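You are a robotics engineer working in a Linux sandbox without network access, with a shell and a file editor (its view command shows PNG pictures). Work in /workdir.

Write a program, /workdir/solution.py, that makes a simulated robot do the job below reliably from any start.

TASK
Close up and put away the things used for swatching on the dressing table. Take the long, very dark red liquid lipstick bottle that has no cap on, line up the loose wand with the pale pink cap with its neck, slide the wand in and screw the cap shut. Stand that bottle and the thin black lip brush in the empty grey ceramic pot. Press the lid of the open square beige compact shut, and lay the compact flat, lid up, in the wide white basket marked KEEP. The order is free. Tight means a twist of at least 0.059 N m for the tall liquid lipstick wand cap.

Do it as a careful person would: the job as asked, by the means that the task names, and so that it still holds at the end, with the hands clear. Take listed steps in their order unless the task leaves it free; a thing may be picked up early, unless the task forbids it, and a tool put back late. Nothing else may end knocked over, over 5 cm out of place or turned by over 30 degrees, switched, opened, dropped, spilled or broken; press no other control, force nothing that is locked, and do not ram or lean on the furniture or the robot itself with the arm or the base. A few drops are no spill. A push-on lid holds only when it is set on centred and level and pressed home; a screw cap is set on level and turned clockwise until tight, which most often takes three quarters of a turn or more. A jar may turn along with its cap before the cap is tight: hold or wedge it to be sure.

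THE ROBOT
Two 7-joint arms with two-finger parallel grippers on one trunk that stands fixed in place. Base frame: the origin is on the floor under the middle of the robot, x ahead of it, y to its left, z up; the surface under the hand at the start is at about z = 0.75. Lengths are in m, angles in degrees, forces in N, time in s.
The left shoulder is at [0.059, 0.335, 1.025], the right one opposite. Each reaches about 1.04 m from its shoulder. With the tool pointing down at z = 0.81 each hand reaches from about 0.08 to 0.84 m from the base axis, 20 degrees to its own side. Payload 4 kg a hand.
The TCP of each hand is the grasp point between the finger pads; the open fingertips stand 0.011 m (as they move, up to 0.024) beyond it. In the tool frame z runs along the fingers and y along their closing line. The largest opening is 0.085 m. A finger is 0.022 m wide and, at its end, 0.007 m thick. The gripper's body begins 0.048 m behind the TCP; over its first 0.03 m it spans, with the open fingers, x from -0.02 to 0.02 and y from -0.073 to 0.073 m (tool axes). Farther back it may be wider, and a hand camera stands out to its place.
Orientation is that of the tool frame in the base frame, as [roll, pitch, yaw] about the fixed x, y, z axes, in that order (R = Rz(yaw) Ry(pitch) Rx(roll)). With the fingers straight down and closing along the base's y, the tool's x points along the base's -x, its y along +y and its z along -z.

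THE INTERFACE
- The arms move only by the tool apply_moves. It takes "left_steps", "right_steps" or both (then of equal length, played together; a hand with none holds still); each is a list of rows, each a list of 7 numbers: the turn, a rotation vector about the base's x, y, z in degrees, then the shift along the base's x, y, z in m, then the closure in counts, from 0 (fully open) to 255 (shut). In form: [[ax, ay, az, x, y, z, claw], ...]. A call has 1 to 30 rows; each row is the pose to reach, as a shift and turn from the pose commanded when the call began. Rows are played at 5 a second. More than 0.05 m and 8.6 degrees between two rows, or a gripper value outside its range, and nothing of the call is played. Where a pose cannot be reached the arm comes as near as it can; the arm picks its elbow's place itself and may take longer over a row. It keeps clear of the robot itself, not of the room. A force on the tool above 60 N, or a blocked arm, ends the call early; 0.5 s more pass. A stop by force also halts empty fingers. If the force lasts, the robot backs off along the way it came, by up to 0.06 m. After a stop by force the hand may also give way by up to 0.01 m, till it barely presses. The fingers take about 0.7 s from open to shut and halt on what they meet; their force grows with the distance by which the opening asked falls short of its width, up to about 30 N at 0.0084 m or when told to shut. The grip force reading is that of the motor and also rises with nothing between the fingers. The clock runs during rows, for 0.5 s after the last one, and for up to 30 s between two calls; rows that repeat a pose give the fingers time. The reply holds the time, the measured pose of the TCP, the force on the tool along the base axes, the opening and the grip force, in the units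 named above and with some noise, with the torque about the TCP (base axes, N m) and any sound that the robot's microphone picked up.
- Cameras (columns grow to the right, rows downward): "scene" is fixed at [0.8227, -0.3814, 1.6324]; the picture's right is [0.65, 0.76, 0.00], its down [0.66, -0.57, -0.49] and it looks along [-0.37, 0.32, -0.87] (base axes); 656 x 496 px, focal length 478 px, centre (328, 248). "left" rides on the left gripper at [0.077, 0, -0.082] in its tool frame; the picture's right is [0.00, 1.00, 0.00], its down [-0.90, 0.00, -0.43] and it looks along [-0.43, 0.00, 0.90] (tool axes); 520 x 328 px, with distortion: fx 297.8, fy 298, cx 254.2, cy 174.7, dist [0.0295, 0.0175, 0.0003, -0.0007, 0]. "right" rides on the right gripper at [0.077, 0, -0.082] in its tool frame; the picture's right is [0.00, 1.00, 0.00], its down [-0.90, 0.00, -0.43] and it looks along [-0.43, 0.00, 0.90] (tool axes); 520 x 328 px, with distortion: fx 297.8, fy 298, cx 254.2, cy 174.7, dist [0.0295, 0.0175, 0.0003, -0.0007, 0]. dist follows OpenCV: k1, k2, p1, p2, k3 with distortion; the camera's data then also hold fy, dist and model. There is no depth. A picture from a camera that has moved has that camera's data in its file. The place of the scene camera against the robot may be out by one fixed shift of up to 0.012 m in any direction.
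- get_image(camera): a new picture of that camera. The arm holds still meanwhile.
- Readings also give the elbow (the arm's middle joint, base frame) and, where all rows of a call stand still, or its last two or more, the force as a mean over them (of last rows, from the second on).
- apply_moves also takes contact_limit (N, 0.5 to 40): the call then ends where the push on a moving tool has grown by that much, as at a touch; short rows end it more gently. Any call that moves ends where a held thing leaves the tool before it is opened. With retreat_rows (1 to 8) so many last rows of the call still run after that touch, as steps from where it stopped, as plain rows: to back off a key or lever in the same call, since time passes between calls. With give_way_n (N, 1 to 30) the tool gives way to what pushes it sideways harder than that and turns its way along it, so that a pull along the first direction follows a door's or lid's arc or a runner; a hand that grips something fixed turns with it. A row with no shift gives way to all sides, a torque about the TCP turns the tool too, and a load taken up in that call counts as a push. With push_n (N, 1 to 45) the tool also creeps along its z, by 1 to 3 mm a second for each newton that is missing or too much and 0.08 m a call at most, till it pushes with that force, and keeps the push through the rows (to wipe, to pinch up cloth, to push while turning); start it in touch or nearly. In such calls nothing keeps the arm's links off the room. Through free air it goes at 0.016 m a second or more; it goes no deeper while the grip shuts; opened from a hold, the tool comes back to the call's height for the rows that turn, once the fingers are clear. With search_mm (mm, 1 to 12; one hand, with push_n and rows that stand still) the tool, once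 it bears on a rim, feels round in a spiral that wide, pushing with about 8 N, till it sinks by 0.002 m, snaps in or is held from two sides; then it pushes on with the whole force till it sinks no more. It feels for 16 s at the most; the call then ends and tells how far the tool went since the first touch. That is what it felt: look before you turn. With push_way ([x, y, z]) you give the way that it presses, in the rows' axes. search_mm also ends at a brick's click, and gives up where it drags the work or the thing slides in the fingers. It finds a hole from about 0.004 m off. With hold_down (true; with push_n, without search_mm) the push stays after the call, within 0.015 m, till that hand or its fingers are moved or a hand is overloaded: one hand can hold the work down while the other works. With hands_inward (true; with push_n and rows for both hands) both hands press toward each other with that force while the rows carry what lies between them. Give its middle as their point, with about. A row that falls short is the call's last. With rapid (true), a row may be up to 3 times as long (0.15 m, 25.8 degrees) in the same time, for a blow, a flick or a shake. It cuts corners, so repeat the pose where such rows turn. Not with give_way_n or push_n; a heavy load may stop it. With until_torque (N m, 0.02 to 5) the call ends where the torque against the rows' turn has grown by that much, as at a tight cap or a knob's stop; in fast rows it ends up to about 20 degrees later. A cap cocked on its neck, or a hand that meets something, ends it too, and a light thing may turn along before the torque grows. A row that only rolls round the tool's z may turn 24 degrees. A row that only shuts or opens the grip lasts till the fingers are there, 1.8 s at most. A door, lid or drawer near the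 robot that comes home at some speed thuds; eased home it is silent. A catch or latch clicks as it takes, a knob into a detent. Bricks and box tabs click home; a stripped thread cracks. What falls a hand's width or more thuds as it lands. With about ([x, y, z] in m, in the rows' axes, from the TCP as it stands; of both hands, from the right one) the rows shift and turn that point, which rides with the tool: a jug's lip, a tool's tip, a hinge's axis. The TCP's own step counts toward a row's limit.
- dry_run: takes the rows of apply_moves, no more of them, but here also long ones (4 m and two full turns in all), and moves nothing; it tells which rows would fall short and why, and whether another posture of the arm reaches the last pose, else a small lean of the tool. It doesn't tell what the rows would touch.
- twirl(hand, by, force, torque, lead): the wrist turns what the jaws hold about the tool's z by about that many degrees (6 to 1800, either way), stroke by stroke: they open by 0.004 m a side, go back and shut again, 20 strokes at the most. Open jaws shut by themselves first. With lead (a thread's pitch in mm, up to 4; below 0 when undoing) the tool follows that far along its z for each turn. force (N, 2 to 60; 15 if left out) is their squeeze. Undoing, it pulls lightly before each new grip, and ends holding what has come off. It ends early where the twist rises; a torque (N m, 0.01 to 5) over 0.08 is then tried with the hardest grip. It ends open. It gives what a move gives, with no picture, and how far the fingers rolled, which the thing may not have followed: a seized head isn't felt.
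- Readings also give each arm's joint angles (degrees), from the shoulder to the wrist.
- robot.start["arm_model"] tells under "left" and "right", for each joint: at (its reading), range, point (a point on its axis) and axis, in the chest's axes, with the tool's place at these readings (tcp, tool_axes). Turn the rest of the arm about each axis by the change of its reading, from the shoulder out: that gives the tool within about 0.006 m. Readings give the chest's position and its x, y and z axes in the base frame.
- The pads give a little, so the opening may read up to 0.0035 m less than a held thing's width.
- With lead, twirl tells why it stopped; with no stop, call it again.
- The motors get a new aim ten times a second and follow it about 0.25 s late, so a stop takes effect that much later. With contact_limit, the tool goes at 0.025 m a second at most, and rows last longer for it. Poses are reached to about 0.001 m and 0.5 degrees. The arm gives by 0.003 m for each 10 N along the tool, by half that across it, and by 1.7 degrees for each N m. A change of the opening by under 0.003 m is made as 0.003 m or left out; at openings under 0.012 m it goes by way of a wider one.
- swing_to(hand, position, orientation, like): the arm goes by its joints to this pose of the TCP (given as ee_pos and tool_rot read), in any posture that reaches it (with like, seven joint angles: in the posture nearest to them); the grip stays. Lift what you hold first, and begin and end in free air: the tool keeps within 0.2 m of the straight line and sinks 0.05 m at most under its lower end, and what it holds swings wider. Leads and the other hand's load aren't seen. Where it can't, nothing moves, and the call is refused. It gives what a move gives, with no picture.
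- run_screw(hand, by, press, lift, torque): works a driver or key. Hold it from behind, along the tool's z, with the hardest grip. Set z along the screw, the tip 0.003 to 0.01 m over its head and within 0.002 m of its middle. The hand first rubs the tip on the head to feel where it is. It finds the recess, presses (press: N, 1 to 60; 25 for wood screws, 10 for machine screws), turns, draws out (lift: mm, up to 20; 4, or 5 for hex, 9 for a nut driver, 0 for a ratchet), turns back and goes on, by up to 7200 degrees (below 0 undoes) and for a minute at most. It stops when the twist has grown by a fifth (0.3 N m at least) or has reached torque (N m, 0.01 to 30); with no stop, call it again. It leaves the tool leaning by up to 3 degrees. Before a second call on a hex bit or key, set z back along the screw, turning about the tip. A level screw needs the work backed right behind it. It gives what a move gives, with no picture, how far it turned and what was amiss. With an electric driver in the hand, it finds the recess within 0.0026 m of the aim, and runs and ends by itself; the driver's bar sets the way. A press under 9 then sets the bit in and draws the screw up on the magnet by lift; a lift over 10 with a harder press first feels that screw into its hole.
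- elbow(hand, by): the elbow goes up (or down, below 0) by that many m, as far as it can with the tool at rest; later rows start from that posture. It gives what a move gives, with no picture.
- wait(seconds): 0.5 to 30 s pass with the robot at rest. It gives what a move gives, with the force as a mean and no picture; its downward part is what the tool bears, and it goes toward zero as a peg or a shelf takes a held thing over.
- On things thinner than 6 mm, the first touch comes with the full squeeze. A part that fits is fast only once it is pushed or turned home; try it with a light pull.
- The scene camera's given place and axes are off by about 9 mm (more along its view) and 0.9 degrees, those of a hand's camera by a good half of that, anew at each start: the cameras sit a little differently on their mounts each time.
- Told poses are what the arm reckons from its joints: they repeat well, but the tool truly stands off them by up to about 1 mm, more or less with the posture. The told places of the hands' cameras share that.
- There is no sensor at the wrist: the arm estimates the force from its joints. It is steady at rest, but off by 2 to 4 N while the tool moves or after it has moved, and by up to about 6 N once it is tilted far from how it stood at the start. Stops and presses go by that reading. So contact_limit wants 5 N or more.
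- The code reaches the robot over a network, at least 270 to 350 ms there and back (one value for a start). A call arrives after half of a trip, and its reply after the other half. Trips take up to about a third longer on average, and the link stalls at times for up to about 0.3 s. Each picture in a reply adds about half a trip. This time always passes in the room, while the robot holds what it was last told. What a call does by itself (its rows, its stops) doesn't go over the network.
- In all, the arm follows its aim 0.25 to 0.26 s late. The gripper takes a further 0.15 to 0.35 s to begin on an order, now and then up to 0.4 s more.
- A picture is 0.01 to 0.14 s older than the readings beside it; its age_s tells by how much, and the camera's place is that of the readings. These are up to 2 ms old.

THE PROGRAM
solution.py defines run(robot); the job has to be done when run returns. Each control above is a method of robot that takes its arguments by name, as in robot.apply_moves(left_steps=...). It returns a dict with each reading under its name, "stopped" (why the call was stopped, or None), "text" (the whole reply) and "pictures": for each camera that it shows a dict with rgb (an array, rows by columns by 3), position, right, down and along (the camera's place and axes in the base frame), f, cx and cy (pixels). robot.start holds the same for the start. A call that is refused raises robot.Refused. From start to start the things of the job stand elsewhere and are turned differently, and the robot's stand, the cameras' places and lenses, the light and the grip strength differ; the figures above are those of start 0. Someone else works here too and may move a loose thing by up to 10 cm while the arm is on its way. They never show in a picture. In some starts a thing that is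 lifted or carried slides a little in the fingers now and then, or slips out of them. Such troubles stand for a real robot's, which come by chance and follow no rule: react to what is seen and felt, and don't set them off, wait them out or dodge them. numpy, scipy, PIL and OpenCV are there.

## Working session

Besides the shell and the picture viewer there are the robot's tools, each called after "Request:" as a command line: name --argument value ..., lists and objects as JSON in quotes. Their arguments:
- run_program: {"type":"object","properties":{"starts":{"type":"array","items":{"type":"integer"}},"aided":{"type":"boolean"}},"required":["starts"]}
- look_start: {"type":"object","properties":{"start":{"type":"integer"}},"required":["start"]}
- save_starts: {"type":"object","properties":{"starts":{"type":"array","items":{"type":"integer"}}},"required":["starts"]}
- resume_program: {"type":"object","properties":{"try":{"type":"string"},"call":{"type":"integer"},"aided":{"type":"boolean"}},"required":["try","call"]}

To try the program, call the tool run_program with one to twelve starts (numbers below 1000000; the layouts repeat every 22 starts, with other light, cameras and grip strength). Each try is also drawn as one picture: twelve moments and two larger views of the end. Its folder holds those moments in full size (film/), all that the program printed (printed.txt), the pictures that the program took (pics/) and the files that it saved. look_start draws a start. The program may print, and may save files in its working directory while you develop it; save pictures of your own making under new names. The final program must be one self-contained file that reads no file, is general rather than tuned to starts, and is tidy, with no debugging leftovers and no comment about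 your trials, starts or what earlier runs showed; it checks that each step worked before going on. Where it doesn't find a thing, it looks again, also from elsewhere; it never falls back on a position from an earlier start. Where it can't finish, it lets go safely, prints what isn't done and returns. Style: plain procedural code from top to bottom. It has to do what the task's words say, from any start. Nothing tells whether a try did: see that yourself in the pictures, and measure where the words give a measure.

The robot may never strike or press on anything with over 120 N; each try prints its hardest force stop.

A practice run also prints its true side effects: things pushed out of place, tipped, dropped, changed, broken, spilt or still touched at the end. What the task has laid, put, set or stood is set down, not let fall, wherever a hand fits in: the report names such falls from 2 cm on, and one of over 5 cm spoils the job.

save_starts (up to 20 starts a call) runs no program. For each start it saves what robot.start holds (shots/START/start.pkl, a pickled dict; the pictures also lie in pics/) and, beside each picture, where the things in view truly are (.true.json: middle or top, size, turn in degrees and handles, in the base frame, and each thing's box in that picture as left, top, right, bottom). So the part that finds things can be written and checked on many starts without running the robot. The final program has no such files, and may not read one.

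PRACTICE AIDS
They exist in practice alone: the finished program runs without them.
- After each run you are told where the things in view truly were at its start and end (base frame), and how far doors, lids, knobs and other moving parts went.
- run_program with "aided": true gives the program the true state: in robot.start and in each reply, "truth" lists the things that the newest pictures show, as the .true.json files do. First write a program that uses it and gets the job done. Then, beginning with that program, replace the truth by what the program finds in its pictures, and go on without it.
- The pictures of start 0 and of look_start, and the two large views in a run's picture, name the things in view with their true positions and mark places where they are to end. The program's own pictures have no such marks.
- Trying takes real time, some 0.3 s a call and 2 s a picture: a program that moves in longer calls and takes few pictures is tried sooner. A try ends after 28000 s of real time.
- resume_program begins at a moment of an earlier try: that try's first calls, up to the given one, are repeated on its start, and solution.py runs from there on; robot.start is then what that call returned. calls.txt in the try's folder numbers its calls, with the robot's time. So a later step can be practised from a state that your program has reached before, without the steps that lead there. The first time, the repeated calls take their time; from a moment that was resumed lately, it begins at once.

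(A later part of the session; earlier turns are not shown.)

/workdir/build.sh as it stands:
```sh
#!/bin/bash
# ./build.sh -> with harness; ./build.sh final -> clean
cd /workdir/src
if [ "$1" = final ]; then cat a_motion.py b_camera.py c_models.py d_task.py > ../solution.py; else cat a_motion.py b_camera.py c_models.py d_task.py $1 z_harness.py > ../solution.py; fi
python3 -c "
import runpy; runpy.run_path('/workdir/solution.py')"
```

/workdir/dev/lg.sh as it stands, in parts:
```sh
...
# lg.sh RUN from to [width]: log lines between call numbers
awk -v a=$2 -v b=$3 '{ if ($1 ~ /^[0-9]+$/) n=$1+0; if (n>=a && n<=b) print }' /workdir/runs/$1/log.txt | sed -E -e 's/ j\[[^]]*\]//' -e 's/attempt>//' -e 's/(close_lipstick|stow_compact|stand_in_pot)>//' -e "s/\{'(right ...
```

Request:
run_program --starts '[194,172,170,134,137,139]' --aided true

```text
start 194: the program ran to its end; ended at 531 s after 235 calls; force stops 0; side effects: none; picture: runs/033_start194/film.png
truly, at the start (base frame, m): lip brush middle [0.453, -0.18, 0.753], turned -90.0 degrees; brush pot top [0.745, -0.066, 0.754], turned -172.0 degrees; tall liquid lipstick middle [0.484, 0.15, 0.758], turned -90.0 degrees; blush compact lid middle [0.621, -0.139, 0.793], turned to 80.0 degrees (shut 0.0, open 135.0); blush compact middle [0.649, -0.124, 0.754], turned 118.0 degrees; keep basket top [0.738, 0.139, 0.752], turned 82.0 degrees; tall liquid lipstick wand cap middle [0.535, 0.29, 0.758], turned -90.0 degrees; keep basket middle [0.738, 0.139, 0.778], turned 82.0 degrees; round liquid lipstick wand cap middle [0.71, 0.432, 0.758], turned -139.0 degrees; round liquid lipstick middle [0.695, 0.449, 0.758], turned -139.0 degrees; brush pot middle [0.745, -0.066, 0.792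], turned -172.0 degrees
truly, at the end (base frame, m): lip brush middle [0.758, -0.067, 0.817], turned 55.0 degrees; tall liquid lipstick middle [0.743, -0.059, 0.8], turned 85.0 degrees; blush compact lid middle [0.758, 0.139, 0.764], turned to -0.0 degrees (shut 0.0, open 135.0); blush compact middle [0.758, 0.139, 0.757], turned 172.0 degrees; keep basket top [0.738, 0.139, 0.752], turned 82.0 degrees; round liquid lipstick middle [0.695, 0.449, 0.758], turned -139.0 degrees; round liquid lipstick wand cap middle [0.71, 0.432, 0.758], turned -139.0 degrees; cooler door middle [0.837, -0.315, 0.88], turned to 0.0 degrees (shut 0.0, open 115.0)
truly, parts that move: blush compact lid turns from 0 (shut) to 135 (open) degrees: 80 at the start, -0 to 80 on the way, -0 at the end; lipstick carton flap turns from 0 (shut) to 170 (open) degrees: -0 at the start, -0 to -0 on the way, -0 at the end; lipstick carton flap turns from 0 (shut) to 170 (open) degrees: -0 at the start, -0 to -0 on the way, -0 at the end; cooler door turns from 0 (shut) to 115 (open) degrees: 0 at the start, 0 to 0 on the way, 0 at the end; parcel scale tare button slides from 0 (shut) to 2 (open) mm: -0 at the start, -0 to -0 on the way, -0 at the end; make-up remover spray trigger turns from 0 (shut) to 20 (open) degrees: -0 at the start, -0 to -0 on the way, -0 at the end
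Done.

start 172: the program ran to its end; ended at 608 s after 276 calls; force stops 0; side effects: none; picture: runs/033_start172/film.png
truly, at the start (base frame, m): lip brush middle [0.453, -0.18, 0.753], turned -90.0 degrees; brush pot top [0.745, -0.066, 0.754], turned -172.0 degrees; tall liquid lipstick middle [0.484, 0.15, 0.758], turned -90.0 degrees; blush compact lid middle [0.621, -0.139, 0.793], turned to 80.0 degrees (shut 0.0, open 135.0); blush compact middle [0.649, -0.124, 0.754], turned 118.0 degrees; keep basket top [0.738, 0.139, 0.752], turned 82.0 degrees; tall liquid lipstick wand cap middle [0.535, 0.29, 0.758], turned -90.0 degrees; cooler door middle [0.837, -0.315, 0.88], turned to 0.0 degrees (shut 0.0, open 115.0); keep basket middle [0.738, 0.139, 0.778], turned 82.0 degrees; brush pot middle [0.745, -0.066, 0.792], turned -172.0 degrees; round liquid lipstick middle [0.695, 0.449, 0.758], turned -139.0 degrees; lipstick carton flap middle [0.709, 0.548, 0.832], turned to -0.0 degrees (shut 0.0, open 170.0); lipstick carton flap middle [0.735, 0.55, 0.832], turned to -0.0 degrees (shut 0.0, open 170.0); lipstick carton middle [0.709, 0.548, 0.792], turned -86.0 degrees; swatch tile middle [0.835, 0.343, 0.753], turned 0.0 degrees; clear-topped lipstick cap middle [0.699, 0.57, 0.803], turned -86.0 degrees
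truly, at the end (base frame, m): lip brush middle [0.754, -0.056, 0.817], turned 111.0 degrees; brush pot top [0.745, -0.065, 0.754], turned -172.0 degrees; tall liquid lipstick middle [0.738, -0.059, 0.8], turned 92.0 degrees; blush compact lid middle [0.757, 0.136, 0.764], turned to -0.0 degrees (shut 0.0, open 135.0); blush compact middle [0.757, 0.136, 0.757], turned 173.0 degrees; keep basket top [0.738, 0.139, 0.752], turned 82.0 degrees; round liquid lipstick middle [0.695, 0.449, 0.758], turned -139.0 degrees; round liquid lipstick wand cap middle [0.71, 0.432, 0.758], turned -139.0 degrees; cooler door middle [0.837, -0.315, 0.88], turned to 0.0 degrees (shut 0.0, open 115.0)
truly, parts that move: blush compact lid turns from 0 (shut) to 135 (open) degrees: 80 at the start, -0 to 80 on the way, -0 at the end; cooler door turns from 0 (shut) to 115 (open) degrees: 0 at the start, 0 to 0 on the way, 0 at the end; lipstick carton flap turns from 0 (shut) to 170 (open) degrees: -0 at the start, -0 to -0 on the way, -0 at the end; lipstick carton flap turns from 0 (shut) to 170 (open) degrees: -0 at the start, -0 to -0 on the way, -0 at the end; parcel scale tare button slides from 0 (shut) to 2 (open) mm: -0 at the start, -0 to -0 on the way, -0 at the end; make-up remover spray trigger turns from 0 (shut) to 20 (open) degrees: -0 at the start, -0 to -0 on the way, -0 at the end
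Done.

start 170: the program ran to its end; ended at 527 s after 243 calls; force stops 0; side effects: none; picture: runs/033_start170/film.png
truly, at the start (base frame, m): lip brush middle [0.353, -0.28, 0.753], turned -90.0 degrees; brush pot top [0.624, -0.283, 0.754], turned -102.0 degrees; tall liquid lipstick middle [0.384, 0.05, 0.758], turned -90.0 degrees; blush compact lid middle [0.588, -0.136, 0.793], turned to 80.0 degrees (shut 0.0, open 135.0); blush compact middle [0.557, -0.138, 0.754], turned -87.0 degrees; keep basket top [0.648, 0.05, 0.752], turned -90.0 degrees; tall liquid lipstick wand cap middle [0.435, 0.19, 0.758], turned -90.0 degrees; keep basket middle [0.648, 0.05, 0.778], turned -90.0 degrees; brush pot middle [0.624, -0.283, 0.792], turned -102.0 degrees; cooler door middle [0.737, -0.415, 0.88], turned to 0.0 degrees (shut 0.0, open 115.0); round liquid lipstick wand cap middle [0.61, 0.332, 0.758], turned -139.0 degrees; round liquid lipstick middle [0.596, 0.349, 0.758], turned -139.0 degrees; swatch tile middle [0.735, 0.243, 0.753], turned 0.0 degrees; parcel scale tare button middle [0.779, -0.13, 0.769], slid to -0.0 (shut 0.0, open 0.002)
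truly, at the end (base frame, m): lip brush middle [0.608, -0.278, 0.818], turned 51.0 degrees; tall liquid lipstick middle [0.62, -0.273, 0.8], turned 41.0 degrees; blush compact lid middle [0.646, 0.046, 0.764], turned to -0.0 degrees (shut 0.0, open 135.0); blush compact middle [0.646, 0.046, 0.757], turned -90.0 degrees; keep basket top [0.649, 0.05, 0.752], turned -90.0 degrees; lipstick carton flap middle [0.609, 0.448, 0.832], turned to -0.0 degrees (shut 0.0, open 170.0); tall liquid lipstick wand cap middle [0.62, -0.273, 0.813], turned -18.0 degrees; clear-topped lipstick cap middle [0.6, 0.47, 0.803], turned -86.0 degrees; lipstick carton flap middle [0.636, 0.45, 0.832], turned to -0.0 degrees (shut 0.0, open 170.0); clear-topped lipstick cap middle [0.599, 0.489, 0.803], turned -86.0 degrees; lipstick carton middle [0.609, 0.448, 0.792], turned -86.0 degrees; clear-topped lipstick cap middle [0.596, 0.511, 0.803], turned -86.0 degrees; round liquid lipstick middle [0.596, 0.349, 0.758], turned -139.0 degrees; clear-topped lipstick cap middle [0.62, 0.491, 0.803], turned -90.0 degrees; clear-topped lipstick cap middle [0.618, 0.509, 0.803], turned -91.0 degrees; clear-topped lipstick cap middle [0.641, 0.475, 0.803], turned -86.0 degrees
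truly, parts that move: blush compact lid turns from 0 (shut) to 135 (open) degrees: 80 at the start, -0 to 80 on the way, -0 at the end; cooler door turns from 0 (shut) to 115 (open) degrees: 0 at the start, 0 to 0 on the way, 0 at the end; parcel scale tare button slides from 0 (shut) to 2 (open) mm: -0 at the start, -0 to -0 on the way, -0 at the end; lipstick carton flap turns from 0 (shut) to 170 (open) degrees: -0 at the start, -0 to -0 on the way, -0 at the end; lipstick carton flap turns from 0 (shut) to 170 (open) degrees: -0 at the start, -0 to -0 on the way, -0 at the end; lipstick carton flap turns from 0 (shut) to 170 (open) degrees: -0 at the start, -0 to -0 on the way, -0 at the end
Done.

start 134: the program ran to its end; ended at 579 s after 266 calls; force stops 0; side effects: none; picture: runs/033_start134/film.png
truly, at the start (base frame, m): lip brush middle [0.453, -0.23, 0.753], turned -90.0 degrees; brush pot top [0.77, -0.283, 0.754], turned -164.0 degrees; tall liquid lipstick middle [0.484, 0.1, 0.758], turned -90.0 degrees; blush compact lid middle [0.565, -0.023, 0.793], turned to 80.0 degrees (shut 0.0, open 135.0); blush compact middle [0.566, -0.054, 0.754], turned 2.0 degrees; keep basket top [0.748, 0.1, 0.752], turned -90.0 degrees; tall liquid lipstick wand cap middle [0.535, 0.24, 0.758], turned -90.0 degrees; brush pot middle [0.77, -0.283, 0.792], turned -164.0 degrees; cooler door middle [0.837, -0.365, 0.88], turned to 0.0 degrees (shut 0.0, open 115.0); keep basket middle [0.748, 0.1, 0.778], turned -90.0 degrees
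truly, at the end (base frame, m): lip brush middle [0.749, -0.268, 0.827], turned 32.0 degrees; tall liquid lipstick middle [0.763, -0.274, 0.8], turned 68.0 degrees; blush compact lid middle [0.766, 0.142, 0.764], turned to -0.0 degrees (shut 0.0, open 135.0); blush compact middle [0.766, 0.142, 0.757], turned -1.0 degrees; keep basket top [0.748, 0.1, 0.752], turned -90.0 degrees; lipstick carton flap middle [0.709, 0.498, 0.832], turned to -0.0 degrees (shut 0.0, open 170.0); round liquid lipstick middle [0.696, 0.399, 0.758], turned -139.0 degrees; clear-topped lipstick cap middle [0.699, 0.539, 0.803], turned -86.0 degrees; lipstick carton middle [0.709, 0.498, 0.792], turned -86.0 degrees; lipstick carton flap middle [0.736, 0.5, 0.832], turned to -0.0 degrees (shut 0.0, open 170.0); clear-topped lipstick cap middle [0.696, 0.561, 0.803], turned -86.0 degrees; round liquid lipstick wand cap middle [0.71, 0.382, 0.758], turned -139.0 degrees; tall liquid lipstick wand cap middle [0.763, -0.274, 0.813], turned -17.0 degrees; clear-topped lipstick cap middle [0.72, 0.541, 0.803], turned -90.0 degrees; lipstick carton middle [0.736, 0.5, 0.792], turned -86.0 degrees; clear-topped lipstick cap middle [0.741, 0.525, 0.803], turned -86.0 degrees
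truly, parts that move: blush compact lid turns from 0 (shut) to 135 (open) degrees: 80 at the start, -0 to 80 on the way, -0 at the end; cooler door turns from 0 (shut) to 115 (open) degrees: 0 at the start, 0 to 0 on the way, 0 at the end; lipstick carton flap turns from 0 (shut) to 170 (open) degrees: -0 at the start, -0 to -0 on the way, -0 at the end; lipstick carton flap turns from 0 (shut) to 170 (open) degrees: -0 at the start, -0 to -0 on the way, -0 at the end; lipstick twist barrel turns from 0 (shut) to 360 (open) degrees: -0 at the start, -0 to -0 on the way, -0 at the end; parcel scale tare button slides from 0 (shut) to 2 (open) mm: -0 at the start, -0 to -0 on the way, -0 at the end; lipstick carton flap turns from 0 (shut) to 170 (open) degrees: -0 at the start, -0 to -0 on the way, -0 at the end
Done.

start 137: the program ran to its end; ended at 496 s after 232 calls; force stops 0; side effects: none; picture: runs/033_start137/film.png
truly, at the start (base frame, m): lip brush middle [0.453, -0.28, 0.753], turned -90.0 degrees; brush pot top [0.788, -0.206, 0.754], turned -114.0 degrees; tall liquid lipstick middle [0.484, 0.05, 0.758], turned -90.0 degrees; blush compact lid middle [0.579, -0.229, 0.793], turned to 80.0 degrees (shut 0.0, open 135.0); blush compact middle [0.595, -0.202, 0.754], turned 149.0 degrees; keep basket top [0.695, -0.024, 0.752], turned -12.0 degrees; tall liquid lipstick wand cap middle [0.535, 0.19, 0.758], turned -90.0 degrees; cooler door middle [0.837, -0.415, 0.88], turned to 0.0 degrees (shut 0.0, open 115.0); keep basket middle [0.695, -0.024, 0.778], turned -12.0 degrees; brush pot middle [0.788, -0.206, 0.792], turned -114.0 degrees; right unit top drawer middle [0.655, -0.34, 0.612], slid to 0.0 (shut 0.0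, open 0.4)
truly, at the end (base frame, m): lip brush middle [0.772, -0.209, 0.818], turned 77.0 degrees; brush pot top [0.788, -0.206, 0.754], turned -114.0 degrees; tall liquid lipstick middle [0.781, -0.201, 0.8], turned 61.0 degrees; blush compact lid middle [0.693, -0.027, 0.764], turned to -0.0 degrees (shut 0.0, open 135.0); blush compact middle [0.693, -0.027, 0.757], turned 168.0 degrees; keep basket top [0.695, -0.024, 0.752], turned -12.0 degrees; tall liquid lipstick wand cap middle [0.781, -0.201, 0.813], turned -33.0 degrees; cooler door middle [0.837, -0.415, 0.88], turned to 0.0 degrees (shut 0.0, open 115.0)
truly, parts that move: blush compact lid turns from 0 (shut) to 135 (open) degrees: 80 at the start, -0 to 80 on the way, -0 at the end; cooler door turns from 0 (shut) to 115 (open) degrees: 0 at the start, 0 to 0 on the way, 0 at the end; right unit top drawer slides from 0 (shut) to 400 (open) mm: 0 at the start, 0 to 0 on the way, 0 at the end; lipstick carton flap turns from 0 (shut) to 170 (open) degrees: -0 at the start, -0 to -0 on the way, -0 at the end; lipstick twist barrel turns from 0 (shut) to 360 (open) degrees: -0 at the start, -0 to -0 on the way, -0 at the end; lipstick carton flap turns from 0 (shut) to 170 (open) degrees: -0 at the start, -0 to -0 on the way, -0 at the end; parcel scale tare button slides from 0 (shut) to 2 (open) mm: -0 at the start, -0 to -0 on the way, -0 at the end
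Done.

start 139: the program ran to its end; ended at 547 s after 237 calls; force stops 0; side effects: none; picture: runs/033_start139/film.png
truly, at the start (base frame, m): lip brush middle [0.453, -0.23, 0.753], turned -90.0 degrees; brush pot top [0.698, -0.107, 0.754], turned 155.0 degrees; tall liquid lipstick middle [0.484, 0.1, 0.758], turned -90.0 degrees; blush compact lid middle [0.538, -0.011, 0.793], turned to 80.0 degrees (shut 0.0, open 135.0); blush compact middle [0.528, -0.04, 0.754], turned -20.0 degrees; keep basket top [0.748, 0.1, 0.752], turned -90.0 degrees; tall liquid lipstick wand cap middle [0.535, 0.24, 0.758], turned -90.0 degrees; round liquid lipstick middle [0.696, 0.399, 0.758], turned -139.0 degrees; round liquid lipstick wand cap middle [0.71, 0.382, 0.758], turned -139.0 degrees; keep basket middle [0.748, 0.1, 0.778], turned -90.0 degrees; lipstick carton flap middle [0.709, 0.498, 0.832], turned to -0.0 degrees (shut 0.0, open 170.0); brush pot middle [0.698, -0.107, 0.792], turned 155.0 degrees; lipstick carton flap middle [0.736, 0.5, 0.832], turned to -0.0 degrees (shut 0.0, open 170.0); lipstick carton middle [0.709, 0.498, 0.792], turned -86.0 degrees; clear-topped lipstick cap middle [0.7, 0.52, 0.803], turned -86.0 degrees; lipstick twist barrel middle [0.7, 0.52, 0.8], turned to -0.0 degrees (shut 0.0, open 360.0)
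truly, at the end (base frame, m): lip brush middle [0.709, -0.099, 0.817], turned -53.0 degrees; tall liquid lipstick middle [0.691, -0.096, 0.8], turned 96.0 degrees; blush compact lid middle [0.764, 0.119, 0.764], turned to -0.0 degrees (shut 0.0, open 135.0); blush compact middle [0.764, 0.119, 0.757], turned 0.0 degrees; keep basket top [0.749, 0.1, 0.752], turned -90.0 degrees; lipstick carton flap middle [0.709, 0.498, 0.832], turned to -0.0 degrees (shut 0.0, open 170.0); round liquid lipstick middle [0.696, 0.399, 0.758], turned -139.0 degrees; lipstick carton middle [0.709, 0.498, 0.792], turned -86.0 degrees; round liquid lipstick wand cap middle [0.71, 0.382, 0.758], turned -139.0 degrees; give away basket middle [0.53, 0.7, 0.778], turned -90.0 degrees; tall liquid lipstick wand cap middle [0.69, -0.095, 0.814], turned -30.0 degrees; lip stain basket middle [0.715, 0.6, 0.778], turned -86.0 degrees; cooler door middle [0.837, -0.365, 0.88], turned to 0.0 degrees (shut 0.0, open 115.0); brush pot middle [0.697, -0.105, 0.792], turned 156.0 degrees
truly, parts that move: blush compact lid turns from 0 (shut) to 135 (open) degrees: 80 at the start, -0 to 80 on the way, -0 at the end; lipstick carton flap turns from 0 (shut) to 170 (open) degrees: -0 at the start, -0 to -0 on the way, -0 at the end; lipstick carton flap turns from 0 (shut) to 170 (open) degrees: -0 at the start, -0 to -0 on the way, -0 at the end; lipstick twist barrel turns from 0 (shut) to 360 (open) degrees: -0 at the start, -0 to -0 on the way, -0 at the end; lipstick twist barrel turns from 0 (shut) to 360 (open) degrees: -0 at the start, -0 to -0 on the way, -0 at the end; lipstick twist barrel turns from 0 (shut) to 360 (open) degrees: -0 at the start, -0 to -0 on the way, -0 at the end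; cooler door turns from 0 (shut) to 115 (open) degrees: 0 at the start, 0 to 0 on the way, 0 at the end; lipstick carton flap turns from 0 (shut) to 170 (open) degrees: -0 at the start, -0 to -0 on the way, -0 at the end
Done.
```

```bash
cd /workdir && ./build.sh final; for s in 194 172 170 134 137 139; do echo "=== $s"; grep -E "left the tool|pot\(\(|pot_spots \(1|= lower_into_pot \(.,brush|outside foot of brush|fit_hold.*foot of brush|= (stow_compact|close_lipstick|stand_in_pot).*False" runs/033_start$s/log.txt | sed -E 's/ F\[[^]]*\]//; s/ j\[[^]]*\]//; s/attempt>//; s/ +/ /g; s/\{[^}]*\}//; s/(bot|wand|brush|cmp|bas)\(\([^)]*\)[^)]*\)//g' | cut -c1-150; done
```

```text
=== 194
 0 t0 start r p[0.425,-0.176,1.0809] w0.0851/0.0    pot((0.745,-0.066,0.792),-172.0,0)   lid80.0
168 t395 r stand_in_pot>release>set_fingers p[0.7244,-0.0568,0.8562] w0.0276/0.1    pot((0.745,-0.066,0.793),-173.0,0)
169 t398 r stand_in_pot p[0.6704,-0.0469,0.8972] w0.0276/0.0 pot((0.744,-0.065,0.792),-173.0,0)
 = fit_hold (right,(.),foot of brush) -> (1.0000,0.0041) ([0.0675,0.0017,0.091],[-0.7452,-0.0131,-0.6667]) err[0.8,0.8,-1.8]
 = outside foot of brush 0.5638
 = fit_hold (right,(.),foot of brush) -> (1.0000,0.0039) ([0.0676,0.0021,0.0898],[-0.7502,-0.0131,-0.6611]) err[-0.1,1.1,-0.5]
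 = outside foot of brush 0.0301
 = lower_into_pot (.,brush,[-0.9848,0.1736,0.0]) -> True 
=== 172
 0 t0 start r p[0.5478,-0.3048,0.9825] w0.0851/0.0    pot((0.745,-0.066,0.792),-172.0,0)   lid80.0
171 t400 r stand_in_pot>release>set_fingers p[0.7214,-0.0571,0.8578] w0.0275/0.2    pot((0.745,-0.066,0.793),-173.0,0)
172 t403 r stand_in_pot p[0.6681,-0.0473,0.9031] w0.0281/0.0   pot((0.745,-0.065,0.792),-172.0,0)
211 t474 r stand_in_pot>carry_to_pot><genexpr> p[0.5509,-0.1906,0.8868] w0.0/24.7 STOP:stopped in row 1 (right hand): the held thing left the tool; 
 = stand_in_pot (.,brush) -> False 
 = fit_hold (right,(.),foot of brush) -> (1.0000,0.0047) ([0.0685,-0.0032,0.0884],[-0.7646,0.0262,-0.644]) err[-0.1,-0.5,4.6]
 = outside foot of brush 0.0778
 = fit_hold (right,(.),foot of brush) -> (1.0000,0.0068) ([0.0697,-0.006,0.0874],[-0.7736,0.045,-0.6321]) err[0.2,-1.0,4.2]
 = outside foot of brush 0.0300
 = lower_into_pot (.,brush,[-0.9848,0.1736,0.0]) -> True 
=== 170
 0 t0 start r p[0.4487,-0.3056,1.0533] w0.0852/0.1    pot((0.624,-0.283,0.792),-102.0,0)   lid80.0
 = stow_compact (.) -> False 
183 t405 r stand_in_pot>release>set_fingers p[0.6031,-0.2662,0.8564] w0.0281/0.1    pot((0.624,-0.281,0.792),-104.0,0)
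 = fit_hold (right,(.),foot of brush) -> (0.9806,0.0072) ([0.067,-0.0056,0.088],[-0.7593,0.045,-0.6492]) err[-0.0,0.0,3.8]
 = outside foot of brush 0.0300
 = lower_into_pot (.,brush,[-0.866,0.5,0.0]) -> True 
=== 134
 0 t0 start r p[0.47,-0.2733,1.0629] w0.0851/0.0    pot((0.77,-0.283,0.792),-164.0,0)   lid80.0
166 t387 r stand_in_pot>release>set_fingers p[0.7479,-0.2674,0.857] w0.0281/0.0    pot((0.77,-0.282,0.793),-165.0,1)
167 t389 r stand_in_pot p[0.7007,-0.24,0.9018] w0.0281/0.1   pot((0.769,-0.281,0.792),-164.0,0)
206 t458 r stand_in_pot>carry_to_pot><genexpr> p[0.6491,-0.2684,0.8858] w0.0/18.1 STOP:stopped in row 10 (right hand): the held thing left the tool 
 = stand_in_pot (.,brush) -> False 
 = fit_hold (right,(.),foot of brush) -> (0.9139,0.0044) ([0.0664,-0.0016,0.0911],[-0.7415,0.0131,-0.6708]) err[1.2,-0.1,2.8]
 = outside foot of brush 0.0300
 = lower_into_pot (.,brush,[-0.866,0.5,0.0]) -> True 
=== 137
 0 t0 start r p[0.4961,-0.3841,1.0146] w0.0853/0.0    pot((0.788,-0.206,0.792),-114.0,0)   lid80.0
 = stow_compact (.) -> False 
 = fit_hold (right,(.),foot of brush) -> (0.9590,0.0059) ([0.0674,0.0027,0.0943],[-0.7336,-0.0225,-0.6792]) err[1.7,-0.9,0.5]
 = outside foot of brush 0.3232
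 = fit_hold (right,(.),foot of brush) -> (0.9589,0.0039) ([0.0683,0.0026,0.0915],[-0.7512,-0.0225,-0.6597]) err[1.3,-0.6,2.1]
 = outside foot of brush 0.0300
 = lower_into_pot (.,brush,[-0.9397,0.342,0.0]) -> True 
=== 139
 0 t0 start r p[0.4779,-0.2594,1.0854] w0.0853/0.0    pot((0.698,-0.107,0.792),155.0,0)   lid80.0
167 t393 r stand_in_pot>release>set_fingers p[0.6752,-0.0969,0.8568] w0.0276/0.0    pot((0.697,-0.106,0.793),154.0,1)
168 t396 r stand_in_pot p[0.6222,-0.0867,0.9016] w0.0276/0.0   pot((0.697,-0.105,0.792),156.0,0)
 = stand_in_pot (.,brush) -> False 
 = fit_hold (right,(.),foot of brush) -> (1.0000,0.0047) ([0.0698,0.0004,0.0848],[-0.786,-0.0056,-0.6183]) err[-0.3,0.0,3.1]
 = outside foot of brush 0.7486
 = fit_hold (right,(.),foot of brush) -> (1.0000,0.0047) ([0.0716,-0.0012,0.0847],[-0.7928,0.0112,-0.6093]) err[0.4,0.2,1.0]
 = outside foot of brush 0.0300
 = lower_into_pot (.,brush,[-0.9848,0.1736,0.0]) -> True 
```

```bash
cd /workdir && ./build.sh final && cp -r src src_034 && cp solution.py solution_final_034.py && grep -c -i -E "harness|faulty|truth|pickle|open\(|log\(" solution.py; python3 -m pyflakes solution.py 2>&1 | head; md5sum solution.py
```

```text
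0
python3.13: No module named pyflakes
b1b55e1c027370a722daf28fc8fcd432  solution.py
```

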